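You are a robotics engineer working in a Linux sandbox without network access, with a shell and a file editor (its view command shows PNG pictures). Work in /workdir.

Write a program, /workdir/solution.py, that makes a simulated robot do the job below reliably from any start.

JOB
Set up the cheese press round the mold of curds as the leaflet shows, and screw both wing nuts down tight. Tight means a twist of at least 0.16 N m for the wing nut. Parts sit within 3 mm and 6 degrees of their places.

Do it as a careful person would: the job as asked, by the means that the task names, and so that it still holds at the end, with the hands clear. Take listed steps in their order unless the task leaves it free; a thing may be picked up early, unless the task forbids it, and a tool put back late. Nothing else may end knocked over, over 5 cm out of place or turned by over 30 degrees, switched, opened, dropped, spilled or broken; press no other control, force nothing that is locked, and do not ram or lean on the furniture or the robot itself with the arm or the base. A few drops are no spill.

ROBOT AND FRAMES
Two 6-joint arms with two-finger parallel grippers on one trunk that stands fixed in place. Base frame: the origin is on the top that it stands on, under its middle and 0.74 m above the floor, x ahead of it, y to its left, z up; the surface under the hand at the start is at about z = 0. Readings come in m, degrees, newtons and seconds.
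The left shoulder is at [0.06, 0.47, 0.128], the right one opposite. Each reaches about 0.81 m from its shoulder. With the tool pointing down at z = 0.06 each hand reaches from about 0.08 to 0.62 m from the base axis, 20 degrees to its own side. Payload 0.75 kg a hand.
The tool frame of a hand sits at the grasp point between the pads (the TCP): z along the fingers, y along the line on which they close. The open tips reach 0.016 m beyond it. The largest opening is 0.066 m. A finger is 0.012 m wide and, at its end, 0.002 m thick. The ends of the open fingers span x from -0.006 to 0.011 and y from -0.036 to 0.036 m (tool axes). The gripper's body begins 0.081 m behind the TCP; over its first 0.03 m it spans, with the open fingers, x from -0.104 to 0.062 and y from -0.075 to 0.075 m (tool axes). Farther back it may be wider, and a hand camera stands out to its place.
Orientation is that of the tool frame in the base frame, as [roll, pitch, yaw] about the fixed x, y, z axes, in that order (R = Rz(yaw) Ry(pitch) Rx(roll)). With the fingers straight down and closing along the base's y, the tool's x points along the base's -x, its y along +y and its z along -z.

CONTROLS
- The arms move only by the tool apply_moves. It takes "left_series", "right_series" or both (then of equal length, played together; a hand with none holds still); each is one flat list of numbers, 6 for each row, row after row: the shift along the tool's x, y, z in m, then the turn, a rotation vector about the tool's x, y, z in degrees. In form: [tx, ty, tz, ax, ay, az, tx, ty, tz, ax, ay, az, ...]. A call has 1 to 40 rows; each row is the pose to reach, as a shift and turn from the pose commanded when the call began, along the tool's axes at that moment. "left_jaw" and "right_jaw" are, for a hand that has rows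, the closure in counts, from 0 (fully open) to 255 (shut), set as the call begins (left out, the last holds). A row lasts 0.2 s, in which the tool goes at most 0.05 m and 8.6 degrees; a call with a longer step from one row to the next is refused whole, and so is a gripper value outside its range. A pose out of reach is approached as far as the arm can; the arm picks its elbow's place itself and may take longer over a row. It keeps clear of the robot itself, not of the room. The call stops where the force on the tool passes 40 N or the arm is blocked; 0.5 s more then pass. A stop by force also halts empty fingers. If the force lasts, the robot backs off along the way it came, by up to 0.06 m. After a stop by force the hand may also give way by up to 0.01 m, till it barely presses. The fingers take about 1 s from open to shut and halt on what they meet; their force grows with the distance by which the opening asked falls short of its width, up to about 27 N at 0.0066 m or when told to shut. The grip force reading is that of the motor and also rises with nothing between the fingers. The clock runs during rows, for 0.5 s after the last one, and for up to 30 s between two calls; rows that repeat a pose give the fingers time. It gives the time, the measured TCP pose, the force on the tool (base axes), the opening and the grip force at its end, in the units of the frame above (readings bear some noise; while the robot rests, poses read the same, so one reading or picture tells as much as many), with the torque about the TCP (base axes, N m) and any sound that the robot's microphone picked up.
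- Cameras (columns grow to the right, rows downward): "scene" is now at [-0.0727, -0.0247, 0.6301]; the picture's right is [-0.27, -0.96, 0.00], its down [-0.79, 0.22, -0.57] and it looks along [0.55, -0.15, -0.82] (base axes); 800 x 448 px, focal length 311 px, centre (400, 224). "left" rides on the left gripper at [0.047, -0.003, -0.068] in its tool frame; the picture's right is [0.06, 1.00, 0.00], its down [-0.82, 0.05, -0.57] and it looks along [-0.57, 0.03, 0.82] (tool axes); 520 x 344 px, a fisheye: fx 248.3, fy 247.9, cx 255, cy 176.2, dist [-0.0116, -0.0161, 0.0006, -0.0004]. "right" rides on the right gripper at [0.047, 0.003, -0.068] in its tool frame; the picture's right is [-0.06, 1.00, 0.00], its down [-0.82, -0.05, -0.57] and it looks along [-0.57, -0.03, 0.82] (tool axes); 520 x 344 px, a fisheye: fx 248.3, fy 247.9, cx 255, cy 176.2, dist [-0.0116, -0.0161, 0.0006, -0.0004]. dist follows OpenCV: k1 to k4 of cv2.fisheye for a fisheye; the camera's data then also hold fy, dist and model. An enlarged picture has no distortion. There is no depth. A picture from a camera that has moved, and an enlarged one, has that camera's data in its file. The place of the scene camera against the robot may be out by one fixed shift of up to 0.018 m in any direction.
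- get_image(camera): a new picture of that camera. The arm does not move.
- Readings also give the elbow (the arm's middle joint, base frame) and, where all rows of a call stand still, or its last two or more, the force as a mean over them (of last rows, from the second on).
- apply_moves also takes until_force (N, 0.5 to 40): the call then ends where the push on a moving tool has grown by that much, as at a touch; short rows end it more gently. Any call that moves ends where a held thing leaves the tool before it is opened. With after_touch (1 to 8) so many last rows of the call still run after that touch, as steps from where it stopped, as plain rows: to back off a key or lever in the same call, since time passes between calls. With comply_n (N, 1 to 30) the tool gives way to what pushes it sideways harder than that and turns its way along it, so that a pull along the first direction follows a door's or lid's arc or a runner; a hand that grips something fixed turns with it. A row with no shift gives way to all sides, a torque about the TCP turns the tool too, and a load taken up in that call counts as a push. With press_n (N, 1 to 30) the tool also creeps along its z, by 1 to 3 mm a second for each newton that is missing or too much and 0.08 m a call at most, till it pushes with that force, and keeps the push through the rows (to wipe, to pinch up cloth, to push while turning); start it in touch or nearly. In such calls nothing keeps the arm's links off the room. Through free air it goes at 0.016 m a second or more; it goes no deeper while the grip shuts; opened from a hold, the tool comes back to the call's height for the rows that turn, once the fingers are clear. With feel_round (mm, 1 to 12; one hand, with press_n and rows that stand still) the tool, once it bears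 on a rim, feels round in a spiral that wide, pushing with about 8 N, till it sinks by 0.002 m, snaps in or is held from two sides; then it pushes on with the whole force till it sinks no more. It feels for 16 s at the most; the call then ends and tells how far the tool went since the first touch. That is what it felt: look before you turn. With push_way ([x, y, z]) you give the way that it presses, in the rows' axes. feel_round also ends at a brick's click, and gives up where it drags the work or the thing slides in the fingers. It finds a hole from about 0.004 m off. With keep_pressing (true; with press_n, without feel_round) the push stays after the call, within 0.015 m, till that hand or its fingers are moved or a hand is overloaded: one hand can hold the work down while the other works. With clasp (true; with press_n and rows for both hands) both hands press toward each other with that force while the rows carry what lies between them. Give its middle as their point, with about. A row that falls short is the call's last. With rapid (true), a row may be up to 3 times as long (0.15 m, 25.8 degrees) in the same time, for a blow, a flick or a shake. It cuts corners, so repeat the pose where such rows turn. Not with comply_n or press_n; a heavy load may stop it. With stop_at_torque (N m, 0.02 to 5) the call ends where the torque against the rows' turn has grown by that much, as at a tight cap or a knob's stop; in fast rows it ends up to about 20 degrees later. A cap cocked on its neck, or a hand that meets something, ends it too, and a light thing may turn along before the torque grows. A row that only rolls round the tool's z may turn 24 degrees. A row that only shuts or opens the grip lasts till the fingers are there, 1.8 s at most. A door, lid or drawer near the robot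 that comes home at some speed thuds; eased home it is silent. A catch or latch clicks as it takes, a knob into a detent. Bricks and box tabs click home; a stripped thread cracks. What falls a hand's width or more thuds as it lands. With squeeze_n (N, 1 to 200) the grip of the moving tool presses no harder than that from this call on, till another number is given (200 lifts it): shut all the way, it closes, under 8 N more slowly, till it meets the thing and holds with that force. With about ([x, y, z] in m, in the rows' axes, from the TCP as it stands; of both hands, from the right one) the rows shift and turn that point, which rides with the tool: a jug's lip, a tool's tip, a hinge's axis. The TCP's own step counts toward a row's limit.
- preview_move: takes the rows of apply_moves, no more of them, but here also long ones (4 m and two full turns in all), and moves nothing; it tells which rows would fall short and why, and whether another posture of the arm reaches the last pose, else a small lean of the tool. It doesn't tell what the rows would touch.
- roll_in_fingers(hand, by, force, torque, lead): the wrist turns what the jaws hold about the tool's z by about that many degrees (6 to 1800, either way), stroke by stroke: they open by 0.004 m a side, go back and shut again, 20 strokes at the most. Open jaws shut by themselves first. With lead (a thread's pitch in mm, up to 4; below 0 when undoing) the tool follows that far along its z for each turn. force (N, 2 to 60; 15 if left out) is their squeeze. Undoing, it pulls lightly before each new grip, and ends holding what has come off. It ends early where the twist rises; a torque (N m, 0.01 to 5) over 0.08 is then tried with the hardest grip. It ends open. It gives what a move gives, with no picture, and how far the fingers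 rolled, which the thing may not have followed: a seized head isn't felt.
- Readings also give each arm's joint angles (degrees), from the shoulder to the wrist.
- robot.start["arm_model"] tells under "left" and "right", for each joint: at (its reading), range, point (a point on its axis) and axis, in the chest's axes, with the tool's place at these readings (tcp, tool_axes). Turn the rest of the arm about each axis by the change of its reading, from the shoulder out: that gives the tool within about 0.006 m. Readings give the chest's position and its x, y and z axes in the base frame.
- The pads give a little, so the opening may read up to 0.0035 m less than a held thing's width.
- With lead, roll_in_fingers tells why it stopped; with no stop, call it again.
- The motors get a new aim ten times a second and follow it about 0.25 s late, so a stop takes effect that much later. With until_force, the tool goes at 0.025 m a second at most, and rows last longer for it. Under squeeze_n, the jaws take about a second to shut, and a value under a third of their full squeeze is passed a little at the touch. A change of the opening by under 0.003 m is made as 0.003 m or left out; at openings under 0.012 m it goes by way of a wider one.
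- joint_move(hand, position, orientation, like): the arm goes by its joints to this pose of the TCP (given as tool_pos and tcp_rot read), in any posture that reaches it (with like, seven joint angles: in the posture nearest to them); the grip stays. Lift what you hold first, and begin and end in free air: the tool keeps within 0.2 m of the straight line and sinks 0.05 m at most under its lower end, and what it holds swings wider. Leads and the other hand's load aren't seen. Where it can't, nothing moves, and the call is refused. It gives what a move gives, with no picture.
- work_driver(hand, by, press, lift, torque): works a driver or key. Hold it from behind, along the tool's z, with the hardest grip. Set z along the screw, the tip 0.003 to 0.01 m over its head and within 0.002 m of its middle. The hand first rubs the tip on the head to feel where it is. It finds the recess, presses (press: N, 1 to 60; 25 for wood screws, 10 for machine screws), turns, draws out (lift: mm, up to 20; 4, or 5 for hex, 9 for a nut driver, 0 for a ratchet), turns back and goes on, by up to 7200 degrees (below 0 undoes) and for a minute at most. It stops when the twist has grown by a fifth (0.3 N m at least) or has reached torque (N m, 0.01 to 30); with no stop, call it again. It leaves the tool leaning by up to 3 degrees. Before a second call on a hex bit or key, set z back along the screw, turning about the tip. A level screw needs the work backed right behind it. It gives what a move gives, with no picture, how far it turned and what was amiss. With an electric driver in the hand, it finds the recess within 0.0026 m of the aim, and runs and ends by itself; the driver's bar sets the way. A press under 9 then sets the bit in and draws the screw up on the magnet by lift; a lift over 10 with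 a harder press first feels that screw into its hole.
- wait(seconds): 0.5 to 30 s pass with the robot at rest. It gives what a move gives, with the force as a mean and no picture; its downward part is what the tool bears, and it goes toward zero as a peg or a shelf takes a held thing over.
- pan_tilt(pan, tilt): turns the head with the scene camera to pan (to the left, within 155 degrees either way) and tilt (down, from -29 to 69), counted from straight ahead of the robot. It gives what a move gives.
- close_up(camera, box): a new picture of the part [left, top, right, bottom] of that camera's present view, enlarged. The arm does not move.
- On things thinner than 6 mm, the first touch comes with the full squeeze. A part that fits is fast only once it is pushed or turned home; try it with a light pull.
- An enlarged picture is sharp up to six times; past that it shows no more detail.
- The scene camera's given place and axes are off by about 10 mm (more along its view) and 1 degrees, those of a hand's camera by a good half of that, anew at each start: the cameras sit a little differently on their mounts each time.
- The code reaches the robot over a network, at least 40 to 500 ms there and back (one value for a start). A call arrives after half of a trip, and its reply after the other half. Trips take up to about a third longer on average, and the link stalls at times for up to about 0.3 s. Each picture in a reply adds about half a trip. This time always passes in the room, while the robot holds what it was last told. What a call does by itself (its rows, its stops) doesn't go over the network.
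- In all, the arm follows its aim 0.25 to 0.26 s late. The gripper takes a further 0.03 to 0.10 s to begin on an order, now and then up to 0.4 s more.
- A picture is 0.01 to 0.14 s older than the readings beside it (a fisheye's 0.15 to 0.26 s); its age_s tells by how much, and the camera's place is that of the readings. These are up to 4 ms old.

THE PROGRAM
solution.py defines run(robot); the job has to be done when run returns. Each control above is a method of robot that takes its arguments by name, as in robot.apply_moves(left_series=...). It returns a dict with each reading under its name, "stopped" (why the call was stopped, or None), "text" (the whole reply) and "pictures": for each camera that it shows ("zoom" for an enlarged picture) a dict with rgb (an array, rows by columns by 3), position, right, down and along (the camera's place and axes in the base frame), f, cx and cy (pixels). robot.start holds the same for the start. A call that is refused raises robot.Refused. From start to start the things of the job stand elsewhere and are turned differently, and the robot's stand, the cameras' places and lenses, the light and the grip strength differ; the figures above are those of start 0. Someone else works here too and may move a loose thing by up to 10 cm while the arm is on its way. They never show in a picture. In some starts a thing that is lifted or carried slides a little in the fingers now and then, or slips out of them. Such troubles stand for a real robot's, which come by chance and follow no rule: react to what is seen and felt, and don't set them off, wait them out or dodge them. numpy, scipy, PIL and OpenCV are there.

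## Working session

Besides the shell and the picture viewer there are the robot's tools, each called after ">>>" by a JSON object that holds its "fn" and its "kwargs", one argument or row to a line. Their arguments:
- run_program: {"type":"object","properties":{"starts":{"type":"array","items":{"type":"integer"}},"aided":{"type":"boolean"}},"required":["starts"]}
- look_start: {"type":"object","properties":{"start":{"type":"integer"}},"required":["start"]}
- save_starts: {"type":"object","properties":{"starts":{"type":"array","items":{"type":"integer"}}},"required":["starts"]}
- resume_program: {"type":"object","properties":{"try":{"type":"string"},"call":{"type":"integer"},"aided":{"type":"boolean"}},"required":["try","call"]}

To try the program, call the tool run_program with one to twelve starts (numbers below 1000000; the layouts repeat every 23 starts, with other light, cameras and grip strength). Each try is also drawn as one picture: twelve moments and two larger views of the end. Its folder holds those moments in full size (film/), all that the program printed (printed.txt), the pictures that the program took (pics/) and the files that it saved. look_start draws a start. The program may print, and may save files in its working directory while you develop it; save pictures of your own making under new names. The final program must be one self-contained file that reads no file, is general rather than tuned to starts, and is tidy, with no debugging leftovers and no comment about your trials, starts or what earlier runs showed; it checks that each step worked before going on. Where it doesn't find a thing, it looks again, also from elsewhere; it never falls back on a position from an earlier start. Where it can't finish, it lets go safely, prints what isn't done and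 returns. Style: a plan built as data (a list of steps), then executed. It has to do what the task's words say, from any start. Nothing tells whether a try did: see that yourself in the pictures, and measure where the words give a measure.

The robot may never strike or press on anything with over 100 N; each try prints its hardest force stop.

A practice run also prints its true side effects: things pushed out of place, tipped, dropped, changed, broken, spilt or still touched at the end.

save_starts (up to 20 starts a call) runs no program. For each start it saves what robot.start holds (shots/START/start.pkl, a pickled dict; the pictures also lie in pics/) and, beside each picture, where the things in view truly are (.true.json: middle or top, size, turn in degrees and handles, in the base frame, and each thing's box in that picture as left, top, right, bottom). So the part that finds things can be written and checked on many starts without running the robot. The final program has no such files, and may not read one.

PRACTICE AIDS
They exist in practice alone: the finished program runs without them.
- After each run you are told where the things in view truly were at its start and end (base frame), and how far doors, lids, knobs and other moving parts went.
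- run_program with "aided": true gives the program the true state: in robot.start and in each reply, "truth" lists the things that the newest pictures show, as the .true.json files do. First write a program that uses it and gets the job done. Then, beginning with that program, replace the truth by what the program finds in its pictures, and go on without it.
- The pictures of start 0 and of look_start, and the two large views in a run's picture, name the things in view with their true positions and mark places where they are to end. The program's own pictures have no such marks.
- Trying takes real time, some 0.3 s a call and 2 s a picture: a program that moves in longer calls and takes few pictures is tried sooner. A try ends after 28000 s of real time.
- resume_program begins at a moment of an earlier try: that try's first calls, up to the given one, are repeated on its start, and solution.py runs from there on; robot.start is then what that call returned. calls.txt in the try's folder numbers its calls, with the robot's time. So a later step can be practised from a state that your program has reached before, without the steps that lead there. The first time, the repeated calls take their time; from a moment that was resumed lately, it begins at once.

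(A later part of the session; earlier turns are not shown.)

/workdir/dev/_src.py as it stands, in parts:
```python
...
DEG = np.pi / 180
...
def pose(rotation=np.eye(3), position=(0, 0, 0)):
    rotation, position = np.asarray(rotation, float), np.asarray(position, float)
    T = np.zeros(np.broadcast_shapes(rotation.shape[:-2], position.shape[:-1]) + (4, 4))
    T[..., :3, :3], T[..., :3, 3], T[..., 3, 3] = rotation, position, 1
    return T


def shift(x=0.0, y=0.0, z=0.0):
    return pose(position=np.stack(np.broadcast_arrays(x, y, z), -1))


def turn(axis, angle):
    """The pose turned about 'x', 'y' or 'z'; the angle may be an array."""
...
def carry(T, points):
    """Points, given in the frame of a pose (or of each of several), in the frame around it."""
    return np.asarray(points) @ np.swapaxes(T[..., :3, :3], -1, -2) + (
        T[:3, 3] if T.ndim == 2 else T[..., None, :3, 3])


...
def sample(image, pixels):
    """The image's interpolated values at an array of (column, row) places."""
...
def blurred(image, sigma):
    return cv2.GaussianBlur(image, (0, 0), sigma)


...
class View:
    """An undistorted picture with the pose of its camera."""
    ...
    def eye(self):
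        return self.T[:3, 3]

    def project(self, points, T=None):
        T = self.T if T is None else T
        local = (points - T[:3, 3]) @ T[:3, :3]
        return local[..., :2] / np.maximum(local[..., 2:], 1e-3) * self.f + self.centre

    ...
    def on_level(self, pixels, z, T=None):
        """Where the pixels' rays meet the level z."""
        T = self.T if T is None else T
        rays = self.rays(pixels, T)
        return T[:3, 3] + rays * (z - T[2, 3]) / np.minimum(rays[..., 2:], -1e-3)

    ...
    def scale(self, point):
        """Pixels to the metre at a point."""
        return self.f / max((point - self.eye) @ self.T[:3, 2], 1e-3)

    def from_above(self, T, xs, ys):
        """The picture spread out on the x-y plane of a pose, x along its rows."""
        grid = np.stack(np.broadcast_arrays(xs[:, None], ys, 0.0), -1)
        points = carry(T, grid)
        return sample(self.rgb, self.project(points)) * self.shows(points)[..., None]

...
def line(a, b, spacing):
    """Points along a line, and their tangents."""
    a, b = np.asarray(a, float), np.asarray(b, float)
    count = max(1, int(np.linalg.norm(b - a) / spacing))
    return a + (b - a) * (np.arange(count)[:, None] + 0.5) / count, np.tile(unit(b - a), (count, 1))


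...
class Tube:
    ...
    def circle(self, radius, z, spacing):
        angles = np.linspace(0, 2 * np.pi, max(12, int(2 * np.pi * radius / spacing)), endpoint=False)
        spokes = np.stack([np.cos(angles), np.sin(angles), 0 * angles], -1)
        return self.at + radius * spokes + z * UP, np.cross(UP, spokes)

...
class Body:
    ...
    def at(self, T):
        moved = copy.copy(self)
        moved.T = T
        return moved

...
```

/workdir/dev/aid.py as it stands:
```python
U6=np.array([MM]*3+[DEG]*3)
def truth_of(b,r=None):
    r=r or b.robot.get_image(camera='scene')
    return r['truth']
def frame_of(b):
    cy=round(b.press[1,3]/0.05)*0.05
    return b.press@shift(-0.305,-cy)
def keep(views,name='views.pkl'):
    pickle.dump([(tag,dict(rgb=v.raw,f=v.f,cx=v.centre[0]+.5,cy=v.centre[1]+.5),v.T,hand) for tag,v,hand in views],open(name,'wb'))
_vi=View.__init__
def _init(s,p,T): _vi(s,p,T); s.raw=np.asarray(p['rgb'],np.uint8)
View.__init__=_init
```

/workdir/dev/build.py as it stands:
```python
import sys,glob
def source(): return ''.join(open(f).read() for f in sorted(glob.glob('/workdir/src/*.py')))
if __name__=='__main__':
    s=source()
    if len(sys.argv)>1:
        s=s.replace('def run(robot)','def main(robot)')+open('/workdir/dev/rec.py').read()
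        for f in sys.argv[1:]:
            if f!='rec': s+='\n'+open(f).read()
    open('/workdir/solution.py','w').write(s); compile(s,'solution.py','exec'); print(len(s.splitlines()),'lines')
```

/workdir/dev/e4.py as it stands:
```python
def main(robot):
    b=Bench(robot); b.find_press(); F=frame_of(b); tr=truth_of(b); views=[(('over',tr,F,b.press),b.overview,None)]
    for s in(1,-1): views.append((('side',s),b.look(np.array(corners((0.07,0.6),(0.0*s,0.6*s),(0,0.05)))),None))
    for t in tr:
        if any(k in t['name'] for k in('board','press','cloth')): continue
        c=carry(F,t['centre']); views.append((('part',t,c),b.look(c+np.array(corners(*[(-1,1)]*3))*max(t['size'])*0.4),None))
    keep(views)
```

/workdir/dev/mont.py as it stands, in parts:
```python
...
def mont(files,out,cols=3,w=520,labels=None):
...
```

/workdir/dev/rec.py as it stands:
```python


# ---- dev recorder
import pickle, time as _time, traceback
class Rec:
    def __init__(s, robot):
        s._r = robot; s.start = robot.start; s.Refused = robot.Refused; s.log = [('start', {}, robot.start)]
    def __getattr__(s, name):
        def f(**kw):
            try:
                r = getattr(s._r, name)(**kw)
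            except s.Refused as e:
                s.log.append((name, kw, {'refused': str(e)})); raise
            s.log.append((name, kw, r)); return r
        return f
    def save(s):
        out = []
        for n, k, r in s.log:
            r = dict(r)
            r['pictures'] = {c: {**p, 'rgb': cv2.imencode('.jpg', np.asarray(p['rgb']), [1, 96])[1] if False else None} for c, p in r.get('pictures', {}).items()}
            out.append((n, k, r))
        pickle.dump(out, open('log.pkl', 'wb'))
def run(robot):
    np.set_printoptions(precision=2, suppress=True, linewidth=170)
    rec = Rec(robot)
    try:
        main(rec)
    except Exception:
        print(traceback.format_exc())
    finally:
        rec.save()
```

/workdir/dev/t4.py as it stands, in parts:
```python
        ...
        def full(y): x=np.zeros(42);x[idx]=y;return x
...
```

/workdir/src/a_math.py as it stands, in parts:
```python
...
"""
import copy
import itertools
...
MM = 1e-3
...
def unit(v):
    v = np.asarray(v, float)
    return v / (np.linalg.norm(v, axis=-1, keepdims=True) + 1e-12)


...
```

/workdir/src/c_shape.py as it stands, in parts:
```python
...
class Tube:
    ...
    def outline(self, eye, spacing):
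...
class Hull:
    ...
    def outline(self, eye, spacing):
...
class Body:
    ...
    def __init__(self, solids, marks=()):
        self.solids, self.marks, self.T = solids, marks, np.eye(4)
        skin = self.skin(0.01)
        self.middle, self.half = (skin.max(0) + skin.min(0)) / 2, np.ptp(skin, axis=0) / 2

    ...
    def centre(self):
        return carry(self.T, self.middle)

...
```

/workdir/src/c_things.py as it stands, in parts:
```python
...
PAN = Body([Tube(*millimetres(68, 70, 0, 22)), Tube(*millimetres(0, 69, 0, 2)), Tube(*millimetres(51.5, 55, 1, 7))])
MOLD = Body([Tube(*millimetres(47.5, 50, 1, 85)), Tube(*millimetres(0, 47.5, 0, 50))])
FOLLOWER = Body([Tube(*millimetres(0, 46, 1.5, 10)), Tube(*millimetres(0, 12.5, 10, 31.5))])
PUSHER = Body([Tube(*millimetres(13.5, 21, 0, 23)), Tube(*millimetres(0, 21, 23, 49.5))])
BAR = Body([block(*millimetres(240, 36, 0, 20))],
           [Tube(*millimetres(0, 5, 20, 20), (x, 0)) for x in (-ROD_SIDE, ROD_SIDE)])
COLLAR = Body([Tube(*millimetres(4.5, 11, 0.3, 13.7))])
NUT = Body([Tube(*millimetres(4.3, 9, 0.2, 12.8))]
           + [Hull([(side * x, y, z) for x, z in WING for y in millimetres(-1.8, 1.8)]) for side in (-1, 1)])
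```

```bash
cd /workdir; python3 dev/build.py dev/aid.py dev/e4.py; cat dev/mont.py
```

```text
855 lines
import sys
from PIL import Image, ImageDraw
def mont(files,out,cols=3,w=520,labels=None):
    ims=[Image.open(f).convert('RGB') if isinstance(f,str) else Image.fromarray(f) for f in files]
    ims=[i.resize((w,int(i.height*w/i.width)),Image.LANCZOS) if i.width!=w else i for i in ims]
    rows=[ims[i:i+cols] for i in range(0,len(ims),cols)]
    H=sum(max(i.height for i in r) for r in rows)
    M=Image.new('RGB',(w*min(cols,len(ims)),H)); y=0;k=0
    d=ImageDraw.Draw(M)
    for r in rows:
        for j,i in enumerate(r):
            M.paste(i,(j*w,y))
            lab=labels[k] if labels else (files[k].split('/')[-1][:-4] if isinstance(files[k],str) else str(k))
            d.rectangle((j*w,y,j*w+6*len(lab)+4,y+12),fill=(0,0,0)); d.text((j*w+2,y),lab,fill=(255,255,0)); k+=1
        y+=max(i.height for i in r)
    M.save(out)
if __name__=='__main__':
    mont(sys.argv[4:],sys.argv[1],int(sys.argv[2]),int(sys.argv[3]))
```

>>> {"fn": "run_program", "kwargs": {
  "starts": [10,11,12,13,14,15,16,17,18,19],
  "aided": true
}}

```text
start 10: the program ran to its end; ended at 16 s after 18 calls; force stops 0; side effects: none; picture: runs/013_start10/film.png
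truly, at the start (base frame, m): drip pan middle [0.19, 0.308, 0.021], turned 154.0 degrees; cheese mold middle [0.363, 0.296, 0.053], turned -109.0 degrees; follower disc middle [0.427, -0.255, 0.026], turned -171.0 degrees; pusher block middle [0.396, -0.435, 0.035], turned -23.0 degrees; cross bar middle [0.461, -0.369, 0.02], turned 0.0 degrees; thrust collar middle [0.242, -0.35, 0.017], turned 15.0 degrees; thrust collar middle [0.146, -0.203, 0.007], turned 47.0 degrees; wing nut middle [0.174, -0.313, 0.009], turned 92.0 degrees; wing nut middle [0.174, -0.385, 0.009], turned -137.0 degrees; cheese press base middle [0.305, 0.0, 0.095], turned -90.0 degrees; blue peg board middle [0.354, -0.322, 0.009], turned -88.0 degrees; cheese press leaflet middle [0.645, 0.0, 0.133], turned -90.0 degrees; blue cutting board middle [0.354, 0.329, 0.005], turned -90.0 degrees
truly, at the end (base frame, m): drip pan middle [0.19, 0.308, 0.021], turned 154.0 degrees; cheese mold middle [0.363, 0.296, 0.053], turned -109.0 degrees; follower disc middle [0.427, -0.255, 0.026], turned -171.0 degrees; pusher block middle [0.396, -0.435, 0.035], turned -23.0 degrees; cross bar middle [0.461, -0.369, 0.02], turned 0.0 degrees; thrust collar middle [0.242, -0.35, 0.017], turned 15.0 degrees; thrust collar middle [0.146, -0.203, 0.007], turned 47.0 degrees; wing nut middle [0.174, -0.313, 0.009], turned 92.0 degrees; wing nut middle [0.174, -0.385, 0.009], turned -137.0 degrees; blue cutting board middle [0.354, 0.329, 0.005], turned -90.0 degrees; blue peg board middle [0.354, -0.322, 0.009], turned -88.0 degrees
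press 0.8979034553027613 [ 0.29  0.01 -0.  ] [0.31 0.02 0.51]

start 11: the program ran to its end; ended at 15 s after 19 calls; force stops 0; side effects: none; picture: runs/013_start11/film.png
truly, at the start (base frame, m): drip pan middle [0.227, 0.39, 0.021], turned -124.0 degrees; cheese mold middle [0.402, 0.334, 0.053], turned -84.0 degrees; follower disc middle [0.34, -0.24, 0.026], turned -90.0 degrees; pusher block middle [0.366, -0.418, 0.035], turned 78.0 degrees; cross bar middle [0.48, -0.269, 0.02], turned 108.0 degrees; thrust collar middle [0.209, -0.171, 0.017], turned -170.0 degrees; thrust collar middle [0.229, -0.381, 0.017], turned 79.0 degrees; wing nut middle [0.177, -0.301, 0.011], turned 70.0 degrees; wing nut middle [0.15, -0.236, 0.009], turned -15.0 degrees; blue cutting board middle [0.347, 0.349, 0.005], turned -84.0 degrees; blue peg board middle [0.355, -0.305, 0.009], turned -90.0 degrees
truly, at the end (base frame, m): drip pan middle [0.227, 0.39, 0.021], turned -124.0 degrees; cheese mold middle [0.402, 0.334, 0.053], turned -84.0 degrees; follower disc middle [0.34, -0.24, 0.026], turned -90.0 degrees; pusher block middle [0.366, -0.418, 0.035], turned 78.0 degrees; cross bar middle [0.48, -0.269, 0.02], turned 108.0 degrees; thrust collar middle [0.209, -0.171, 0.017], turned -170.0 degrees; thrust collar middle [0.229, -0.381, 0.017], turned 79.0 degrees; wing nut middle [0.177, -0.301, 0.011], turned 70.0 degrees; wing nut middle [0.15, -0.236, 0.009], turned -15.0 degrees; blue cutting board middle [0.347, 0.349, 0.005], turned -84.0 degrees; blue peg board middle [0.355, -0.305, 0.009], turned -90.0 degrees
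press 0.9013183993754 [ 0.3   0.01 -0.  ] [ 0.64 -0.17 -0.69]

start 12: the program ran to its end; ended at 10 s after 19 calls; force stops 0; side effects: none; picture: runs/013_start12/film.png
truly, at the start (base frame, m): drip pan middle [0.214, 0.316, 0.021], turned 141.0 degrees; cheese mold middle [0.468, 0.365, 0.053], turned 21.0 degrees; follower disc middle [0.307, -0.393, 0.026], turned -87.0 degrees; pusher block middle [0.329, -0.279, 0.035], turned -54.0 degrees; cross bar middle [0.431, -0.383, 0.02], turned 70.0 degrees; thrust collar middle [0.29, -0.105, 0.012], turned -125.0 degrees; thrust collar middle [0.177, -0.403, 0.007], turned -29.0 degrees; wing nut middle [0.14, -0.335, 0.009], turned 86.0 degrees; wing nut middle [0.222, -0.163, 0.019], turned -43.0 degrees; blue peg board middle [0.355, -0.255, 0.009], turned -90.0 degrees; blue cutting board middle [0.347, 0.347, 0.005], turned -89.0 degrees
truly, at the end (base frame, m): drip pan middle [0.214, 0.316, 0.021], turned 141.0 degrees; cheese mold middle [0.468, 0.365, 0.053], turned 21.0 degrees; follower disc middle [0.307, -0.393, 0.026], turned -87.0 degrees; pusher block middle [0.329, -0.279, 0.035], turned -54.0 degrees; cross bar middle [0.431, -0.383, 0.02], turned 70.0 degrees; thrust collar middle [0.29, -0.105, 0.012], turned -125.0 degrees; thrust collar middle [0.177, -0.403, 0.007], turned -29.0 degrees; wing nut middle [0.14, -0.335, 0.009], turned 86.0 degrees; wing nut middle [0.222, -0.163, 0.019], turned -43.0 degrees; blue cutting board middle [0.347, 0.347, 0.005], turned -89.0 degrees; blue peg board middle [0.355, -0.255, 0.009], turned -90.0 degrees
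press 0.8945461397992279 [0.31 0.04 0.  ] [-0.08 -0.45 -0.  ]

start 13: the program ran to its end; ended at 12 s after 19 calls; force stops 0; side effects: none; picture: runs/013_start13/film.png
truly, at the start (base frame, m): drip pan middle [0.243, 0.184, 0.021], turned -101.0 degrees; cheese mold middle [0.452, 0.306, 0.053], turned 84.0 degrees; follower disc middle [0.34, -0.29, 0.026], turned -90.0 degrees; pusher block middle [0.367, -0.378, 0.035], turned -139.0 degrees; cross bar middle [0.506, -0.293, 0.02], turned 94.0 degrees; thrust collar middle [0.284, -0.437, 0.017], turned 57.0 degrees; thrust collar middle [0.16, -0.243, 0.007], turned 60.0 degrees; wing nut middle [0.177, -0.322, 0.009], turned 89.0 degrees; wing nut middle [0.231, -0.412, 0.019], turned 81.0 degrees; blue peg board middle [0.355, -0.355, 0.009], turned -90.0 degrees; blue cutting board middle [0.31, 0.254, 0.005], turned -89.0 degrees; cheese press base middle [0.305, -0.05, 0.095], turned -90.0 degrees
truly, at the end (base frame, m): drip pan middle [0.243, 0.184, 0.021], turned -101.0 degrees; cheese mold middle [0.452, 0.306, 0.053], turned 84.0 degrees; follower disc middle [0.34, -0.29, 0.026], turned -90.0 degrees; pusher block middle [0.367, -0.378, 0.035], turned -139.0 degrees; cross bar middle [0.506, -0.293, 0.02], turned 94.0 degrees; thrust collar middle [0.284, -0.437, 0.017], turned 57.0 degrees; thrust collar middle [0.16, -0.243, 0.007], turned 60.0 degrees; wing nut middle [0.177, -0.322, 0.009], turned 89.0 degrees; wing nut middle [0.231, -0.412, 0.019], turned 81.0 degrees; blue peg board middle [0.355, -0.355, 0.009], turned -90.0 degrees; blue cutting board middle [0.31, 0.254, 0.005], turned -89.0 degrees
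press 0.9121441876252883 [ 0.3  -0.04 -0.  ] [-1.01  0.03 -0.21]

start 14: the program ran to its end; ended at 15 s after 19 calls; force stops 0; side effects: none; picture: runs/013_start14/film.png
truly, at the start (base frame, m): drip pan middle [0.235, 0.285, 0.021], turned -74.0 degrees; cheese mold middle [0.443, 0.248, 0.053], turned -33.0 degrees; follower disc middle [0.312, -0.251, 0.026], turned -58.0 degrees; pusher block middle [0.387, -0.421, 0.035], turned 4.0 degrees; cross bar middle [0.455, -0.355, 0.02], turned -90.0 degrees; thrust collar middle [0.293, -0.4, 0.017], turned 89.0 degrees; thrust collar middle [0.196, -0.354, 0.017], turned -155.0 degrees; wing nut middle [0.179, -0.262, 0.01], turned -103.0 degrees; wing nut middle [0.224, -0.508, 0.009], turned 28.0 degrees; blue cutting board middle [0.308, 0.249, 0.005], turned -96.0 degrees; blue peg board middle [0.355, -0.355, 0.009], turned -90.0 degrees
truly, at the end (base frame, m): drip pan middle [0.235, 0.285, 0.021], turned -74.0 degrees; cheese mold middle [0.443, 0.248, 0.053], turned -33.0 degrees; follower disc middle [0.312, -0.251, 0.026], turned -58.0 degrees; pusher block middle [0.387, -0.421, 0.035], turned 4.0 degrees; cross bar middle [0.455, -0.355, 0.02], turned -90.0 degrees; thrust collar middle [0.293, -0.4, 0.017], turned 89.0 degrees; thrust collar middle [0.196, -0.354, 0.017], turned -155.0 degrees; wing nut middle [0.179, -0.262, 0.01], turned -103.0 degrees; wing nut middle [0.224, -0.508, 0.009], turned 28.0 degrees; blue peg board middle [0.355, -0.355, 0.009], turned -90.0 degrees; blue cutting board middle [0.308, 0.249, 0.005], turned -96.0 degrees
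press 0.9071913856073853 [ 0.32 -0.05  0.02] [-0.42 -1.37  0.3 ]

start 15: the program ran to its end; ended at 10 s after 19 calls; force stops 0; side effects: none; picture: runs/013_start15/film.png
truly, at the start (base frame, m): drip pan middle [0.21, 0.279, 0.021], turned 83.0 degrees; cheese mold middle [0.407, 0.313, 0.053], turned 72.0 degrees; follower disc middle [0.334, -0.277, 0.026], turned -108.0 degrees; pusher block middle [0.399, -0.419, 0.035], turned -121.0 degrees; cross bar middle [0.455, -0.303, 0.02], turned -86.0 degrees; thrust collar middle [0.149, -0.237, 0.007], turned -165.0 degrees; thrust collar middle [0.211, -0.431, 0.017], turned -4.0 degrees; wing nut middle [0.243, -0.309, 0.019], turned -90.0 degrees; wing nut middle [0.283, -0.402, 0.019], turned -86.0 degrees; blue peg board middle [0.355, -0.309, 0.009], turned -86.0 degrees; blue cutting board middle [0.366, 0.35, 0.005], turned -90.0 degrees
truly, at the end (base frame, m): drip pan middle [0.21, 0.279, 0.021], turned 83.0 degrees; cheese mold middle [0.407, 0.313, 0.053], turned 72.0 degrees; follower disc middle [0.334, -0.277, 0.026], turned -108.0 degrees; pusher block middle [0.399, -0.419, 0.035], turned -121.0 degrees; cross bar middle [0.455, -0.303, 0.02], turned -86.0 degrees; thrust collar middle [0.149, -0.237, 0.007], turned -165.0 degrees; thrust collar middle [0.211, -0.431, 0.017], turned -4.0 degrees; wing nut middle [0.243, -0.309, 0.019], turned -90.0 degrees; wing nut middle [0.283, -0.402, 0.019], turned -86.0 degrees; blue cutting board middle [0.366, 0.35, 0.005], turned -90.0 degrees; blue peg board middle [0.355, -0.309, 0.009], turned -86.0 degrees
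press 0.7997287392292137 [ 0.3  -0.01  0.01] [-0.56 -0.57 -0.42]

start 16: the program ran to its end; ended at 12 s after 19 calls; force stops 0; side effects: none; picture: runs/013_start16/film.png
truly, at the start (base frame, m): drip pan middle [0.222, 0.315, 0.021], turned -141.0 degrees; cheese mold middle [0.458, 0.291, 0.053], turned 171.0 degrees; follower disc middle [0.34, -0.29, 0.026], turned -90.0 degrees; pusher block middle [0.556, -0.398, 0.021], turned -81.0 degrees; cross bar middle [0.349, -0.497, 0.02], turned -94.0 degrees; thrust collar middle [0.191, -0.296, 0.017], turned -67.0 degrees; thrust collar middle [0.153, -0.254, 0.007], turned -61.0 degrees; wing nut middle [0.25, -0.434, 0.019], turned -78.0 degrees; wing nut middle [0.167, -0.383, 0.009], turned 117.0 degrees; blue peg board middle [0.355, -0.355, 0.009], turned -90.0 degrees; blue cutting board middle [0.347, 0.276, 0.005], turned -82.0 degrees; cheese press base middle [0.305, -0.05, 0.095], turned -90.0 degrees
truly, at the end (base frame, m): drip pan middle [0.222, 0.315, 0.021], turned -141.0 degrees; cheese mold middle [0.458, 0.291, 0.053], turned 171.0 degrees; follower disc middle [0.34, -0.29, 0.026], turned -90.0 degrees; pusher block middle [0.556, -0.398, 0.021], turned -81.0 degrees; cross bar middle [0.349, -0.497, 0.02], turned -94.0 degrees; thrust collar middle [0.191, -0.296, 0.017], turned -67.0 degrees; thrust collar middle [0.153, -0.254, 0.007], turned -61.0 degrees; wing nut middle [0.25, -0.434, 0.019], turned -78.0 degrees; wing nut middle [0.167, -0.383, 0.009], turned 117.0 degrees; blue peg board middle [0.355, -0.355, 0.009], turned -90.0 degrees; blue cutting board middle [0.347, 0.276, 0.005], turned -82.0 degrees
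press 0.9069924662992496 [ 0.3  -0.07 -0.01] [-0.36 -0.4  -0.4 ]

start 17: the program ran to its end; ended at 16 s after 18 calls; force stops 0; side effects: none; picture: runs/013_start17/film.png
truly, at the start (base frame, m): drip pan middle [0.249, 0.386, 0.021], turned 129.0 degrees; cheese mold middle [0.446, 0.31, 0.053], turned -13.0 degrees; follower disc middle [0.333, -0.285, 0.026], turned -53.0 degrees; pusher block middle [0.363, -0.438, 0.021], turned -167.0 degrees; cross bar middle [0.45, -0.214, 0.02], turned -86.0 degrees; thrust collar middle [0.148, -0.381, 0.007], turned 95.0 degrees; thrust collar middle [0.181, -0.296, 0.012], turned -96.0 degrees; wing nut middle [0.232, -0.188, 0.019], turned 10.0 degrees; wing nut middle [0.157, -0.157, 0.009], turned -142.0 degrees; cheese press base middle [0.305, 0.05, 0.095], turned -90.0 degrees; blue peg board middle [0.355, -0.255, 0.009], turned -90.0 degrees; cheese press leaflet middle [0.638, 0.083, 0.133], turned -91.0 degrees; blue cutting board middle [0.346, 0.385, 0.005], turned -88.0 degrees
truly, at the end (base frame, m): drip pan middle [0.249, 0.386, 0.021], turned 129.0 degrees; cheese mold middle [0.446, 0.31, 0.053], turned -13.0 degrees; follower disc middle [0.333, -0.285, 0.026], turned -53.0 degrees; pusher block middle [0.363, -0.438, 0.021], turned -167.0 degrees; cross bar middle [0.45, -0.214, 0.02], turned -86.0 degrees; thrust collar middle [0.148, -0.381, 0.007], turned 95.0 degrees; thrust collar middle [0.181, -0.296, 0.012], turned -96.0 degrees; wing nut middle [0.232, -0.188, 0.019], turned 10.0 degrees; wing nut middle [0.157, -0.157, 0.009], turned -142.0 degrees; blue cutting board middle [0.346, 0.385, 0.005], turned -88.0 degrees; blue peg board middle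 [0.355, -0.255, 0.009], turned -90.0 degrees
press 0.8964690162634655 [ 0.29  0.04 -0.02] [-0.15  0.09 -0.62]

start 18: the program ran to its end; ended at 10 s after 19 calls; force stops 0; side effects: none; picture: runs/013_start18/film.png
truly, at the start (base frame, m): drip pan middle [0.184, 0.299, 0.021], turned -59.0 degrees; cheese mold middle [0.457, 0.395, 0.053], turned 65.0 degrees; follower disc middle [0.343, -0.216, 0.026], turned -105.0 degrees; pusher block middle [0.355, -0.338, 0.035], turned -119.0 degrees; cross bar middle [0.433, -0.235, 0.02], turned -91.0 degrees; thrust collar middle [0.254, -0.241, 0.017], turned -73.0 degrees; thrust collar middle [0.216, -0.32, 0.017], turned 165.0 degrees; wing nut middle [0.156, -0.302, 0.009], turned 116.0 degrees; wing nut middle [0.215, -0.393, 0.011], turned 180.0 degrees; blue cutting board middle [0.345, 0.353, 0.005], turned -88.0 degrees; blue peg board middle [0.333, -0.234, 0.009], turned -91.0 degrees
truly, at the end (base frame, m): drip pan middle [0.184, 0.299, 0.021], turned -59.0 degrees; cheese mold middle [0.457, 0.395, 0.053], turned 65.0 degrees; follower disc middle [0.343, -0.216, 0.026], turned -105.0 degrees; pusher block middle [0.355, -0.338, 0.035], turned -119.0 degrees; cross bar middle [0.433, -0.235, 0.02], turned -91.0 degrees; thrust collar middle [0.254, -0.241, 0.017], turned -73.0 degrees; thrust collar middle [0.216, -0.32, 0.017], turned 165.0 degrees; wing nut middle [0.156, -0.302, 0.009], turned 116.0 degrees; wing nut middle [0.215, -0.393, 0.011], turned 180.0 degrees; blue cutting board middle [0.345, 0.353, 0.005], turned -88.0 degrees; blue peg board middle [0.333, -0.234, 0.009], turned -91.0 degrees
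press 0.8973308079804054 [0.31 0.04 0.01] [ 0.56 -0.17 -0.45]

start 19: the program ran to its end; ended at 15 s after 19 calls; force stops 0; side effects: none; picture: runs/013_start19/film.png
truly, at the start (base frame, m): drip pan middle [0.196, 0.29, 0.021], turned 19.0 degrees; cheese mold middle [0.456, 0.393, 0.053], turned 167.0 degrees; follower disc middle [0.328, -0.192, 0.026], turned -88.0 degrees; pusher block middle [0.271, -0.426, 0.021], turned 173.0 degrees; cross bar middle [0.445, -0.253, 0.02], turned -88.0 degrees; thrust collar middle [0.194, -0.284, 0.017], turned 31.0 degrees; thrust collar middle [0.185, -0.368, 0.017], turned 73.0 degrees; wing nut middle [0.238, -0.409, 0.012], turned 114.0 degrees; wing nut middle [0.232, -0.204, 0.019], turned -91.0 degrees; blue peg board middle [0.345, -0.256, 0.009], turned -88.0 degrees; blue cutting board middle [0.343, 0.333, 0.005], turned -90.0 degrees
truly, at the end (base frame, m): drip pan middle [0.196, 0.29, 0.021], turned 19.0 degrees; cheese mold middle [0.456, 0.393, 0.053], turned 167.0 degrees; follower disc middle [0.328, -0.192, 0.026], turned -88.0 degrees; pusher block middle [0.271, -0.426, 0.021], turned 173.0 degrees; cross bar middle [0.445, -0.253, 0.02], turned -88.0 degrees; thrust collar middle [0.194, -0.284, 0.017], turned 31.0 degrees; thrust collar middle [0.185, -0.368, 0.017], turned 73.0 degrees; wing nut middle [0.238, -0.409, 0.012], turned 114.0 degrees; wing nut middle [0.232, -0.204, 0.019], turned -91.0 degrees; blue cutting board middle [0.343, 0.333, 0.005], turned -90.0 degrees; blue peg board middle [0.345, -0.256, 0.009], turned -88.0 degrees
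press 0.9061602081530659 [ 0.3   0.05 -0.01] [ 0.78 -0.4  -0.48]
```

```bash
cd /workdir; cat > dev/data.py <<'E'
from lib import *
def load(n):
    V=pickle.load(open(f'/workdir/runs/{"012" if n<10 else "013"}_start{n}/views.pkl','rb'))
    _,tr,F,press=V[0][0]
    return dict(truth=tr,F=F,press=press,over=View(V[0][1],V[0][2]),left=View(V[1][1],V[1][2]),right=View(V[2][1],V[2][2]),parts=[(v[0][1],v[0][2],View(v[1],v[2])) for v in V[3:]])
def u8(v): return np.clip(v.rgb,0,255).astype(np.uint8)
E
cd dev; python3 -c "
from data import *
D=[load(n) for n in range(20)]
print(D[0]['right'].size,D[0]['right'].f,D[0]['parts'][0][2].size,D[0]['parts'][0][2].f)
mont([u8(D[n]['right']) for n in (0,2,3,5,9,12,14,16,19)],'../pics/m.png',3,640,[str(n) for n in (0,2,3,5,9,12,14,16,19)])
mont([u8(D[n]['left']) for n in (0,2,6,13,15,17)],'../pics/m2.png',3,500,[str(n) for n in (0,2,6,13,15,17)])
"
```

```text
[800 448] 670.6 [800 448] 1885.0
```

View /workdir/pics/m.png

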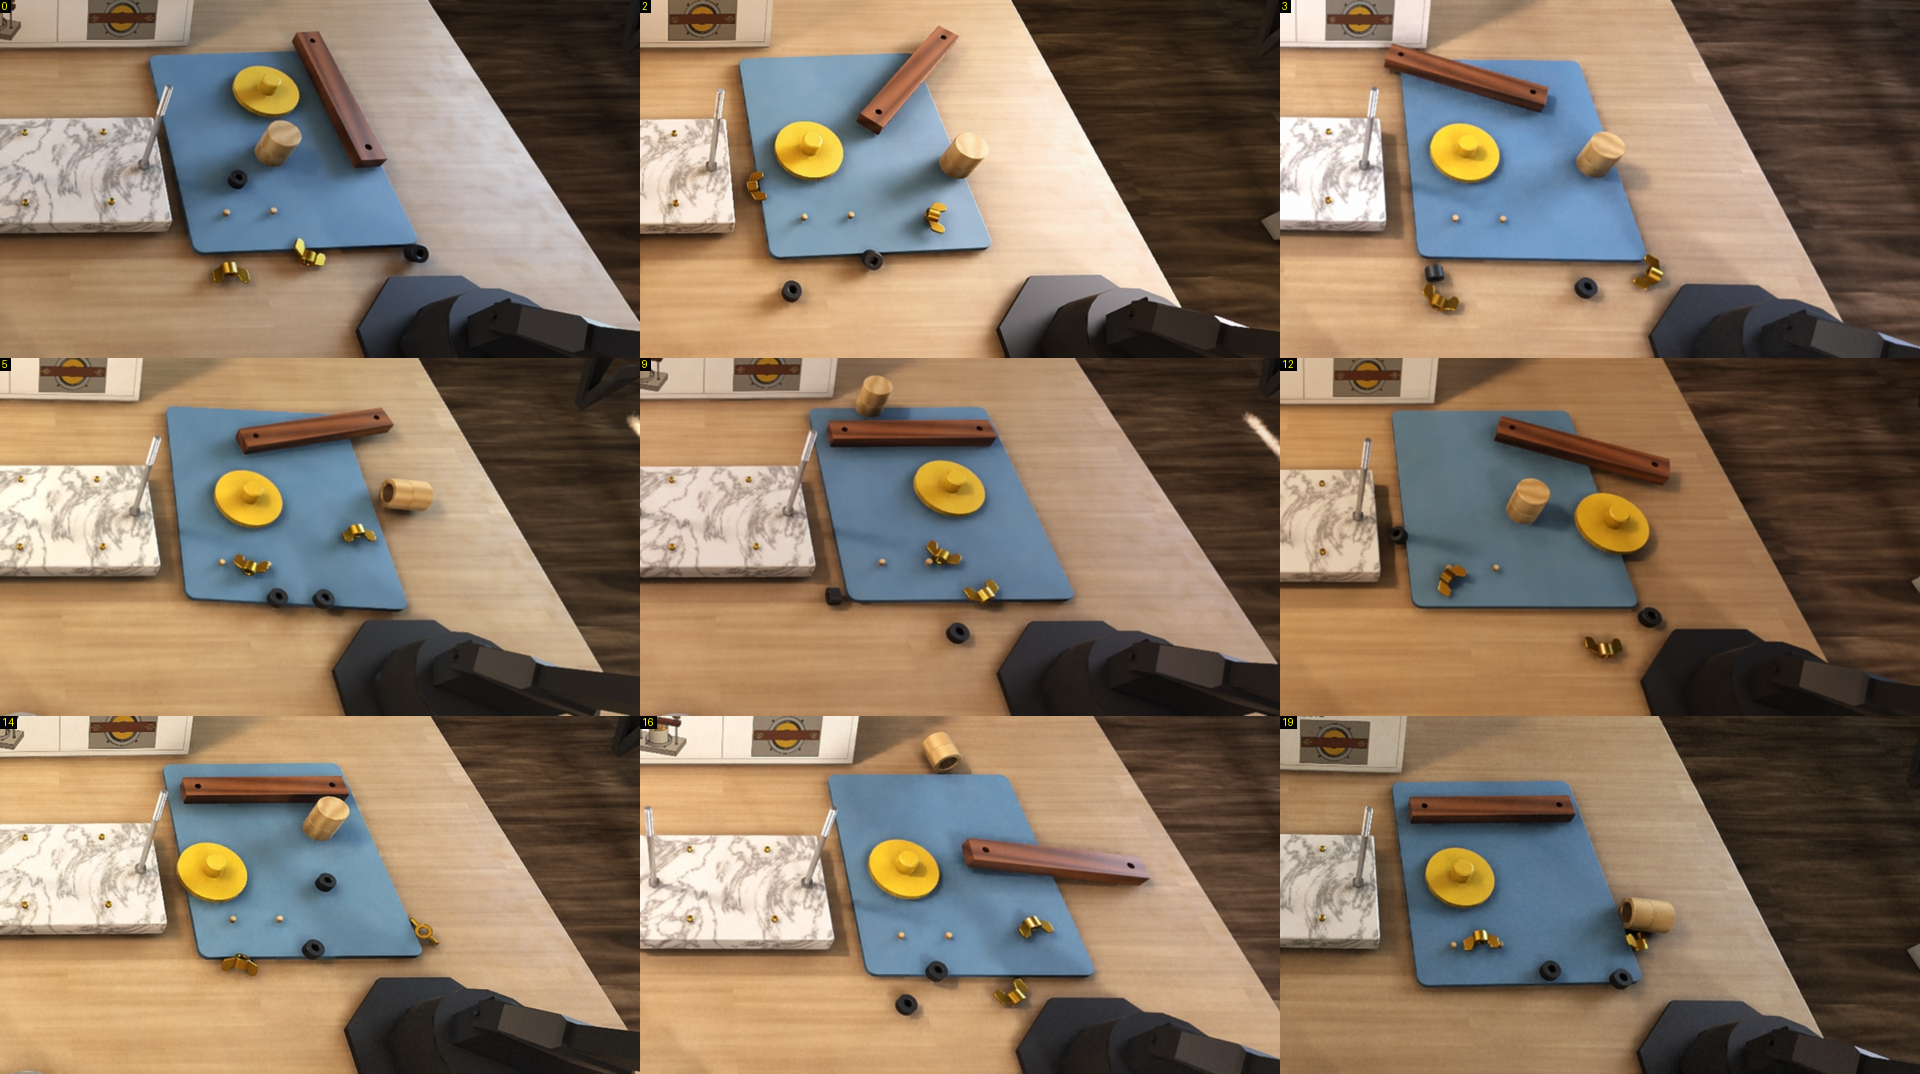

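View /workdir/pics/m2.png

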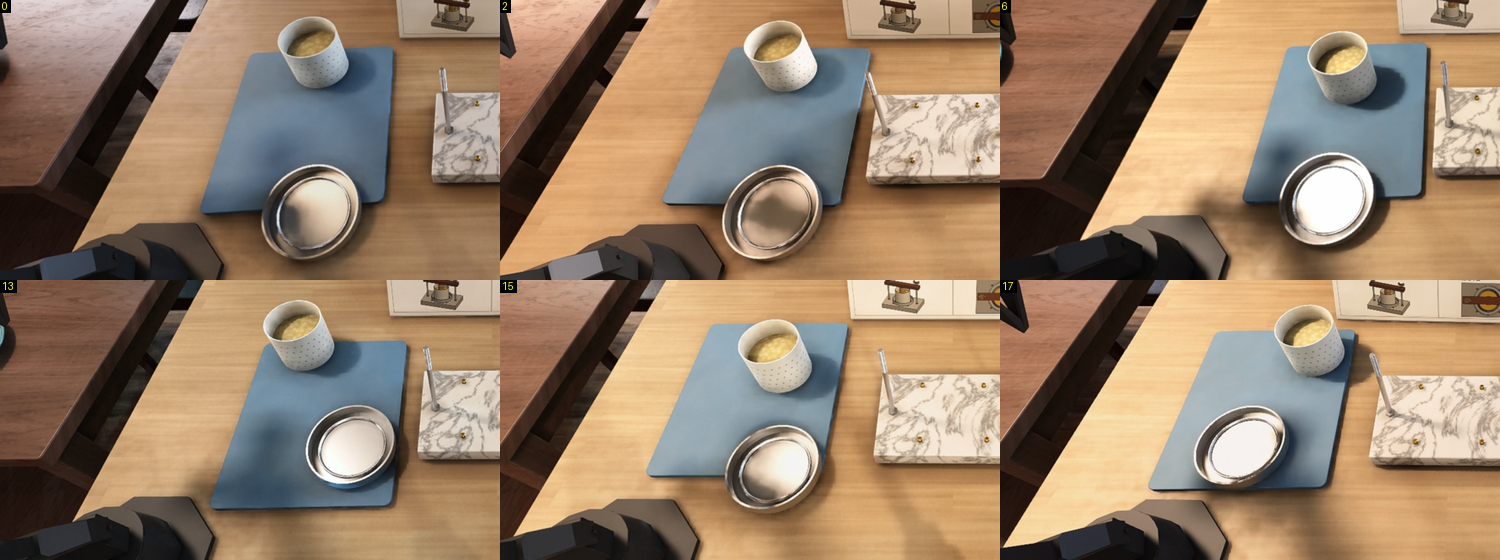

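```bash
cd /workdir/dev; cat >> data.py <<'E'
B={'pan':PAN,'mold':MOLD,'follower':FOLLOWER,'pusher':PUSHER,'bar':BAR,'collar':COLLAR,'nut':NUT}
def kind_of(t): return [k for k in B if k in t['name']][0]
def true_body(t,F,sg=1):
    b=B[kind_of(t)]
    R=turn('z',t['yaw']*DEG)@turn('x',sg*t['tilt']*DEG)
    return b.at(F@pose(position=t['centre'])@R@pose(position=-b.middle))
E
cat > t15.py <<'E'
from data import *
import matplotlib; matplotlib.use('Agg'); import matplotlib.pyplot as plt
S={}
for n in range(20):
    d=load(n); o=d['over']
    xs=np.arange(-.07,.07,.002); ys=np.arange(-.11,.11,.002)
    slab=o.from_above(d['press']@shift(z=.033),xs,ys).reshape(-1,3); white=np.median(slab,0)
    tab=np.median(o.from_above(d['press'],np.arange(-.2,-.1,.002),ys).reshape(-1,3),0)
    print(n,white,tab)
    for t,c,v in d['parts']:
        k=kind_of(t); px=v.project(c); r=int({'pan':.06,'mold':.04,'follower':.03,'pusher':.016,'bar':.008,'collar':.007,'nut':.008}[k]*v.scale(c))
        P=px+np.random.uniform(-r,r,(60,2))*.75
        S.setdefault(k,[]).append((sample(v.rgb,P)+8)/(white+8))
    for t in d['truth']:
        if 'board' in t['name']:
            v=d['left' if t['centre'][1]>0 else 'right']; P=carry(d['F'],t['centre']+np.random.uniform(-.12,.12,(40,3))*[1,1,0]); S.setdefault('board',[]).append((sample(v.rgb,v.project(P))+8)/(white+8))
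    v=d['right']; P=np.random.uniform([.15,-.6,0],[.55,-.52,0],(60,3)); S.setdefault('table',[]).append((sample(v.rgb,v.project(P))+8)/(white+8))
f,a=plt.subplots(1,2,figsize=(16,8))
for k,s in S.items():
    s=np.log(np.concatenate(s)); a[0].plot(s[:,0]-s[:,1],s[:,1]-s[:,2],'.',ms=2,label=k); a[1].plot(s[:,1],s[:,1]-s[:,2],'.',ms=2)
a[0].legend(markerscale=8); a[0].grid(); a[1].grid(); plt.tight_layout(); plt.savefig('../pics/m.png',dpi=90)
E
python3 t15.py 2>&1 | tail -25
```

```text
Traceback (most recent call last):
  File "/workdir/dev/t15.py", line 2, in <module>
    import matplotlib; matplotlib.use('Agg'); import matplotlib.pyplot as plt
    ^^^^^^^^^^^^^^^^^
ModuleNotFoundError: No module named 'matplotlib'
```

```bash
cd /workdir/dev; python3 - <<'E'
s=open('t15.py').read()
s=s.replace("import matplotlib; matplotlib.use('Agg'); import matplotlib.pyplot as plt\n","")
s=s[:s.index('f,a=plt')]+'''
im=np.full((700,1500,3),255,np.uint8)
C=dict(pan=(128,128,128),mold=(0,200,200),follower=(230,200,0),pusher=(255,0,255),bar=(200,0,0),collar=(0,0,0),nut=(0,160,0),board=(0,0,255),table=(255,150,80))
fy=lambda v:int(600-v*250)
for g in np.arange(-.5,2.1,.25):
    cv2.line(im,(0,fy(g)),(1500,fy(g)),(220,220,220)); cv2.putText(im,str(g),(0,fy(g)),0,.4,(0,0,0))
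for g in np.arange(-.5,1.1,.25):
    cv2.line(im,(int(300+g*400),0),(int(300+g*400),700),(220,220,220)); cv2.putText(im,str(g),(int(300+g*400),690),0,.4,(0,0,0))
for g in np.arange(-2.5,.6,.5):
    cv2.line(im,(int(1380+g*220),0),(int(1380+g*220),700),(220,220,220)); cv2.putText(im,str(g),(int(1380+g*220),690),0,.4,(0,0,0))
for j,(k,s) in enumerate(S.items()):
    s=np.log(np.concatenate(s)); cv2.putText(im,k,(40,20+j*16),0,.5,C[k])
    for r,g,b in s:
        cv2.circle(im,(int(300+(r-g)*400),fy(g-b)),1,C[k]); cv2.circle(im,(int(1380+g*220),fy(g-b)),1,C[k])
Image.fromarray(im).save('../pics/m.png')
'''
open('t15.py','w').write(s)
E
python3 t15.py
```

```text
0 [203.84 196.1  188.24] [177.8  144.42 103.58]
1 [217.06 217.15 209.06] [186.43 154.07 107.69]
2 [238.86 223.17 207.48] [219.81 171.93 120.61]
3 [252.   249.68 247.37] [241.97 197.23 150.03]
4 [229.59 218.11 205.76] [202.3  162.16 116.48]
5 [242.74 233.2  211.97] [211.2  168.29 114.33]
6 [238.94 221.91 201.77] [216.85 168.45 114.64]
7 [237.98 228.74 213.28] [214.14 173.32 123.48]
8 [213.96 208.73 204.25] [176.86 144.54 105.57]
9 [216.14 198.34 185.71] [189.19 144.87 101.6 ]
10 [227.3  222.52 215.13] [201.84 166.1  121.64]
11 [216.28 199.44 174.61] [188.83 147.13  97.05]
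12 [222.44 199.04 172.13] [202.79 151.4   96.16]
13 [221.01 210.71 197.49] [192.27 153.31 106.64]
14 [239.54 228.12 209.79] [216.87 172.48 118.88]
15 [241.43 229.77 211.47] [225.3  178.99 120.62]
16 [241.51 227.43 212.11] [218.04 171.46 120.5 ]
17 [244.23 232.94 218.05] [232.81 191.4  138.29]
18 [222.57 209.96 202.  ] [194.91 153.21 110.05]
19 [204.09 191.75 176.93] [171.02 133.59  92.73]
```

View /workdir/pics/m.png

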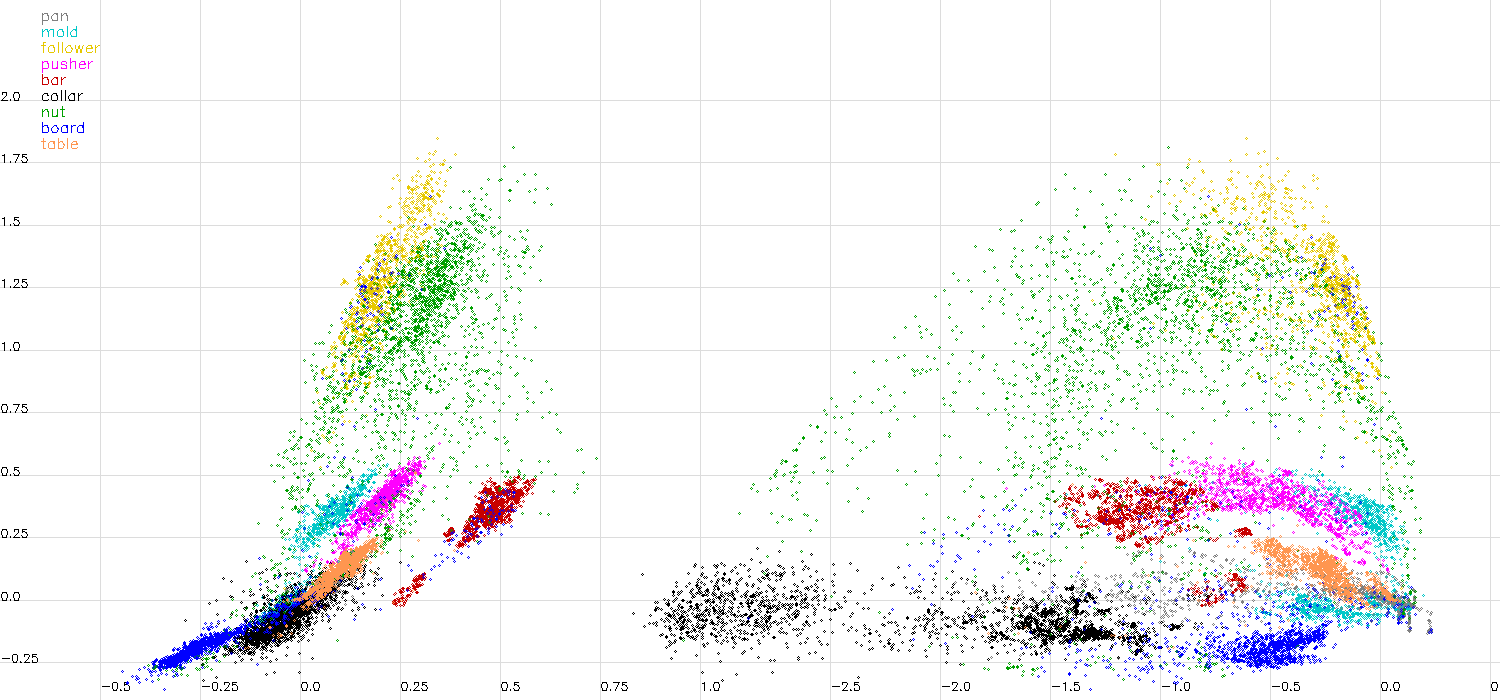

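```bash
cd /workdir; cat > src/f_search.py <<'E'


# ---------------------------------------------------------------- searching pictures for shapes

def above(value, width):
    return 0.5 + 0.5 * np.tanh(value / width)


def tinted(rgb, white, tint):
    """How well each pixel has a tint, as a number from 0 to 1."""
    r, g, b = np.moveaxis(np.log((rgb + 8) / (white + 8)), -1, 0)
    red, yellow = r - g, g - b
    return {
        'blue': lambda: above(-0.1 - red, 0.04),
        'yellow': lambda: above(yellow - 0.65, 0.15),
        'brown': lambda: above(red - 0.6 * yellow - 0.13, 0.05) * above(0.8 - yellow, 0.1),
        'wood': lambda: above(yellow - 1.25 * red - 0.1, 0.06) * above(0.7 - yellow, 0.1) * above(red - 0.02, 0.04),
        'black': lambda: above(-1.0 - g, 0.25) * above(0.3 - yellow, 0.1),
        'plain': lambda: above(0.13 - red, 0.04) * above(red + 0.12, 0.04),
    }[tint]().astype(np.float32)


def edge_field(rgb):
    """Two pictures that hold the strength and twice the direction of the edges."""
    scaled = np.log(rgb + 25)
    down, right = np.gradient(blurred(scaled, 0.6), axis=(0, 1))
    field = np.stack([(down ** 2 - right ** 2).sum(-1), 2 * (down * right).sum(-1)], -1)
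    return blurred(field / (np.linalg.norm(field, axis=-1, keepdims=True) + 0.06 ** 2), 0.7)


def stencil(body, view, cell, half):
    """What edge_field and a tint would show of a body on the level of its centre, half cells round it."""
    def flat(points):
        return (view.on_level(view.project(points), body.centre[2]) - body.centre)[:, :2] / cell + half

    points, tangents = body.outline(view.eye, 1.5 * cell)
    along = unit(flat(points + 0.1 * MM * tangents) - flat(points))
    edges = np.zeros((2 * half + 1, 2 * half + 1, 2))
    np.add.at(edges, tuple(np.clip(np.round(flat(points)), 0, 2 * half).astype(int).T),
              np.stack([along[:, 1] ** 2 - along[:, 0] ** 2, -2 * along[:, 0] * along[:, 1]], -1))
    inside = np.zeros(edges.shape[:2], np.uint8)
    for rim in body.rims:
        cv2.fillConvexPoly(inside, cv2.convexHull(np.round(flat(carry(body.T, rim))[:, ::-1]).astype(np.int32)), 1)
    around = cv2.dilate(inside, np.ones((7, 7))) - inside
    return np.dstack([edges / len(points), 0.5 * (inside / inside.sum() - around / around.sum())]).astype(np.float32)


def search(kind, view, middle, radius, turns, white=None):
    """The part in each of its turns where the picture shows it best near a point: (merit, body), best first."""
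    size = np.linalg.norm(kind.body.half)
    cell = np.clip(size / 24, 0.9 * MM, 2.6 * MM)
    half = int(1.3 * size / cell) + 4
    steps = np.arange(-2 * (half + int(radius / cell)), 2 * (half + int(radius / cell)) + 1) * cell / 2
    rgb = blurred(view.from_above(shift(*middle), steps, steps), 0.8)[::2, ::2]
    tint = 0 * rgb[..., 0] if white is None else tinted(rgb, white, kind.tint)
    features = np.dstack([edge_field(rgb), tint]).astype(np.float32)
    found = []
    for T in turns:
        body = kind.body.at(shift(*middle) @ T @ shift(*-kind.body.middle))
        match = cv2.matchTemplate(features, stencil(body, view, cell, half), cv2.TM_CCORR)
        place = np.array(np.unravel_index(match.argmax(), match.shape))
        found.append((match.max(), body.at(shift(*(place - len(match) // 2) * cell) @ body.T)))
    return sorted(found, key=lambda pair: -pair[0])
E
python3 - <<'E'
s=open('src/c_shape.py').read()
s=s.replace("""        skin = self.skin(0.01)
""","""        self.rims = [solid.skin(0.01) for solid in solids]
        skin = np.concatenate(self.rims)
""")
open('src/c_shape.py','w').write(s)
s=open('src/c_things.py').read()
s+='''

def turns(tilts, yaw_step, spins=(0,), yaw_range=360):
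    """Turns of a part: spun about its axis, tilted, then turned about the upright; in degrees."""
    return [turn('z', yaw * DEG) @ turn('x', tilted * DEG) @ turn('z', spin * DEG)
            for tilted in tilts for yaw in range(0, yaw_range, yaw_step) for spin in spins]


Kind = collections.namedtuple('Kind', 'body tint usual_turns odd_turns')
UPRIGHT = [np.eye(4)]
KINDS = {
    'pan': Kind(PAN, 'plain', UPRIGHT, []),
    'mold': Kind(MOLD, 'plain', UPRIGHT, []),
    'follower': Kind(FOLLOWER, 'yellow', UPRIGHT, []),
    'pusher': Kind(PUSHER, 'wood', UPRIGHT + turns([90], 15), [turn('x', np.pi)]),
    'bar': Kind(BAR, 'brown', turns([0], 3, yaw_range=180), []),
    'collar': Kind(COLLAR, 'black', UPRIGHT + turns([90], 30, yaw_range=180), turns([30, 60], 30)),
    'nut': Kind(NUT, 'yellow', turns([0], 20, yaw_range=180) + turns([90, 135], 20),
                turns([25, 65, 115, 160], 20) + turns([80, 105], 20, (-25, 25))),
}
'''
open('src/c_things.py','w').write(s)
s=open('src/a_math.py').read()
s=s.replace("import copy","import collections\nimport copy")
open('src/a_math.py','w').write(s)
E
cd dev; cat > t16.py <<'E'
from data import *
def white_of(d):
    xs=np.arange(-.07,.07,.002); ys=np.arange(-.11,.11,.002)
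    return np.median(d['over'].from_above(d['press']@shift(z=.033),xs,ys).reshape(-1,3),0)
def scan(kind,view,side,white,press):
    out=[]
    R=0.06
    for x in np.arange(0.15,0.6,0.11):
        for y in np.arange(0.08,0.6,0.11)*side:
            mid=np.array([x,y,0.005+kind.body.middle[2]])
            st=np.arange(-R,R,0.002)
            t=tinted(view.from_above(shift(*mid),st,st),white,kind.tint)
            if blurred(t,2).max()<0.4: continue
            out.append(search(kind,view,mid,R,kind.usual_turns,white)[0])
    out.sort(key=lambda p:-p[0]); res=[]
    for m,b in out:
        if all(np.linalg.norm(b.centre-c.centre)>0.02 for _,c in res): res.append((m,b))
    return res
if __name__=='__main__':
  for k in sys.argv[1:]:
    kind=KINDS[k]; t0=time.time()
    for n in range(20):
        d=load(n); side=1 if k in('pan','mold') else -1
        res=scan(kind,d['left' if side>0 else 'right'],side,white_of(d),d['press'])
        C=[c for t,c,v in d['parts'] if kind_of(t)==k]
        print(k,n,' '.join(f"{m:.2f}"+(f"*{e*1e3:.0f}" if (e:=min(np.linalg.norm((b.centre-c)[:2]) for c in C))<0.02 else f"({b.centre[0]:.2f},{b.centre[1]:.2f})") for m,b in res[:len(C)+2]))
    print((time.time()-t0)/20,'s')
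E
(python3 t16.py pan mold follower pusher > /tmp/a.txt &  python3 t16.py collar bar nut > /tmp/b.txt; wait); paste /tmp/a.txt /tmp/b.txt | column -t -s$'\t'
```

```text
bash: column: command not found
```

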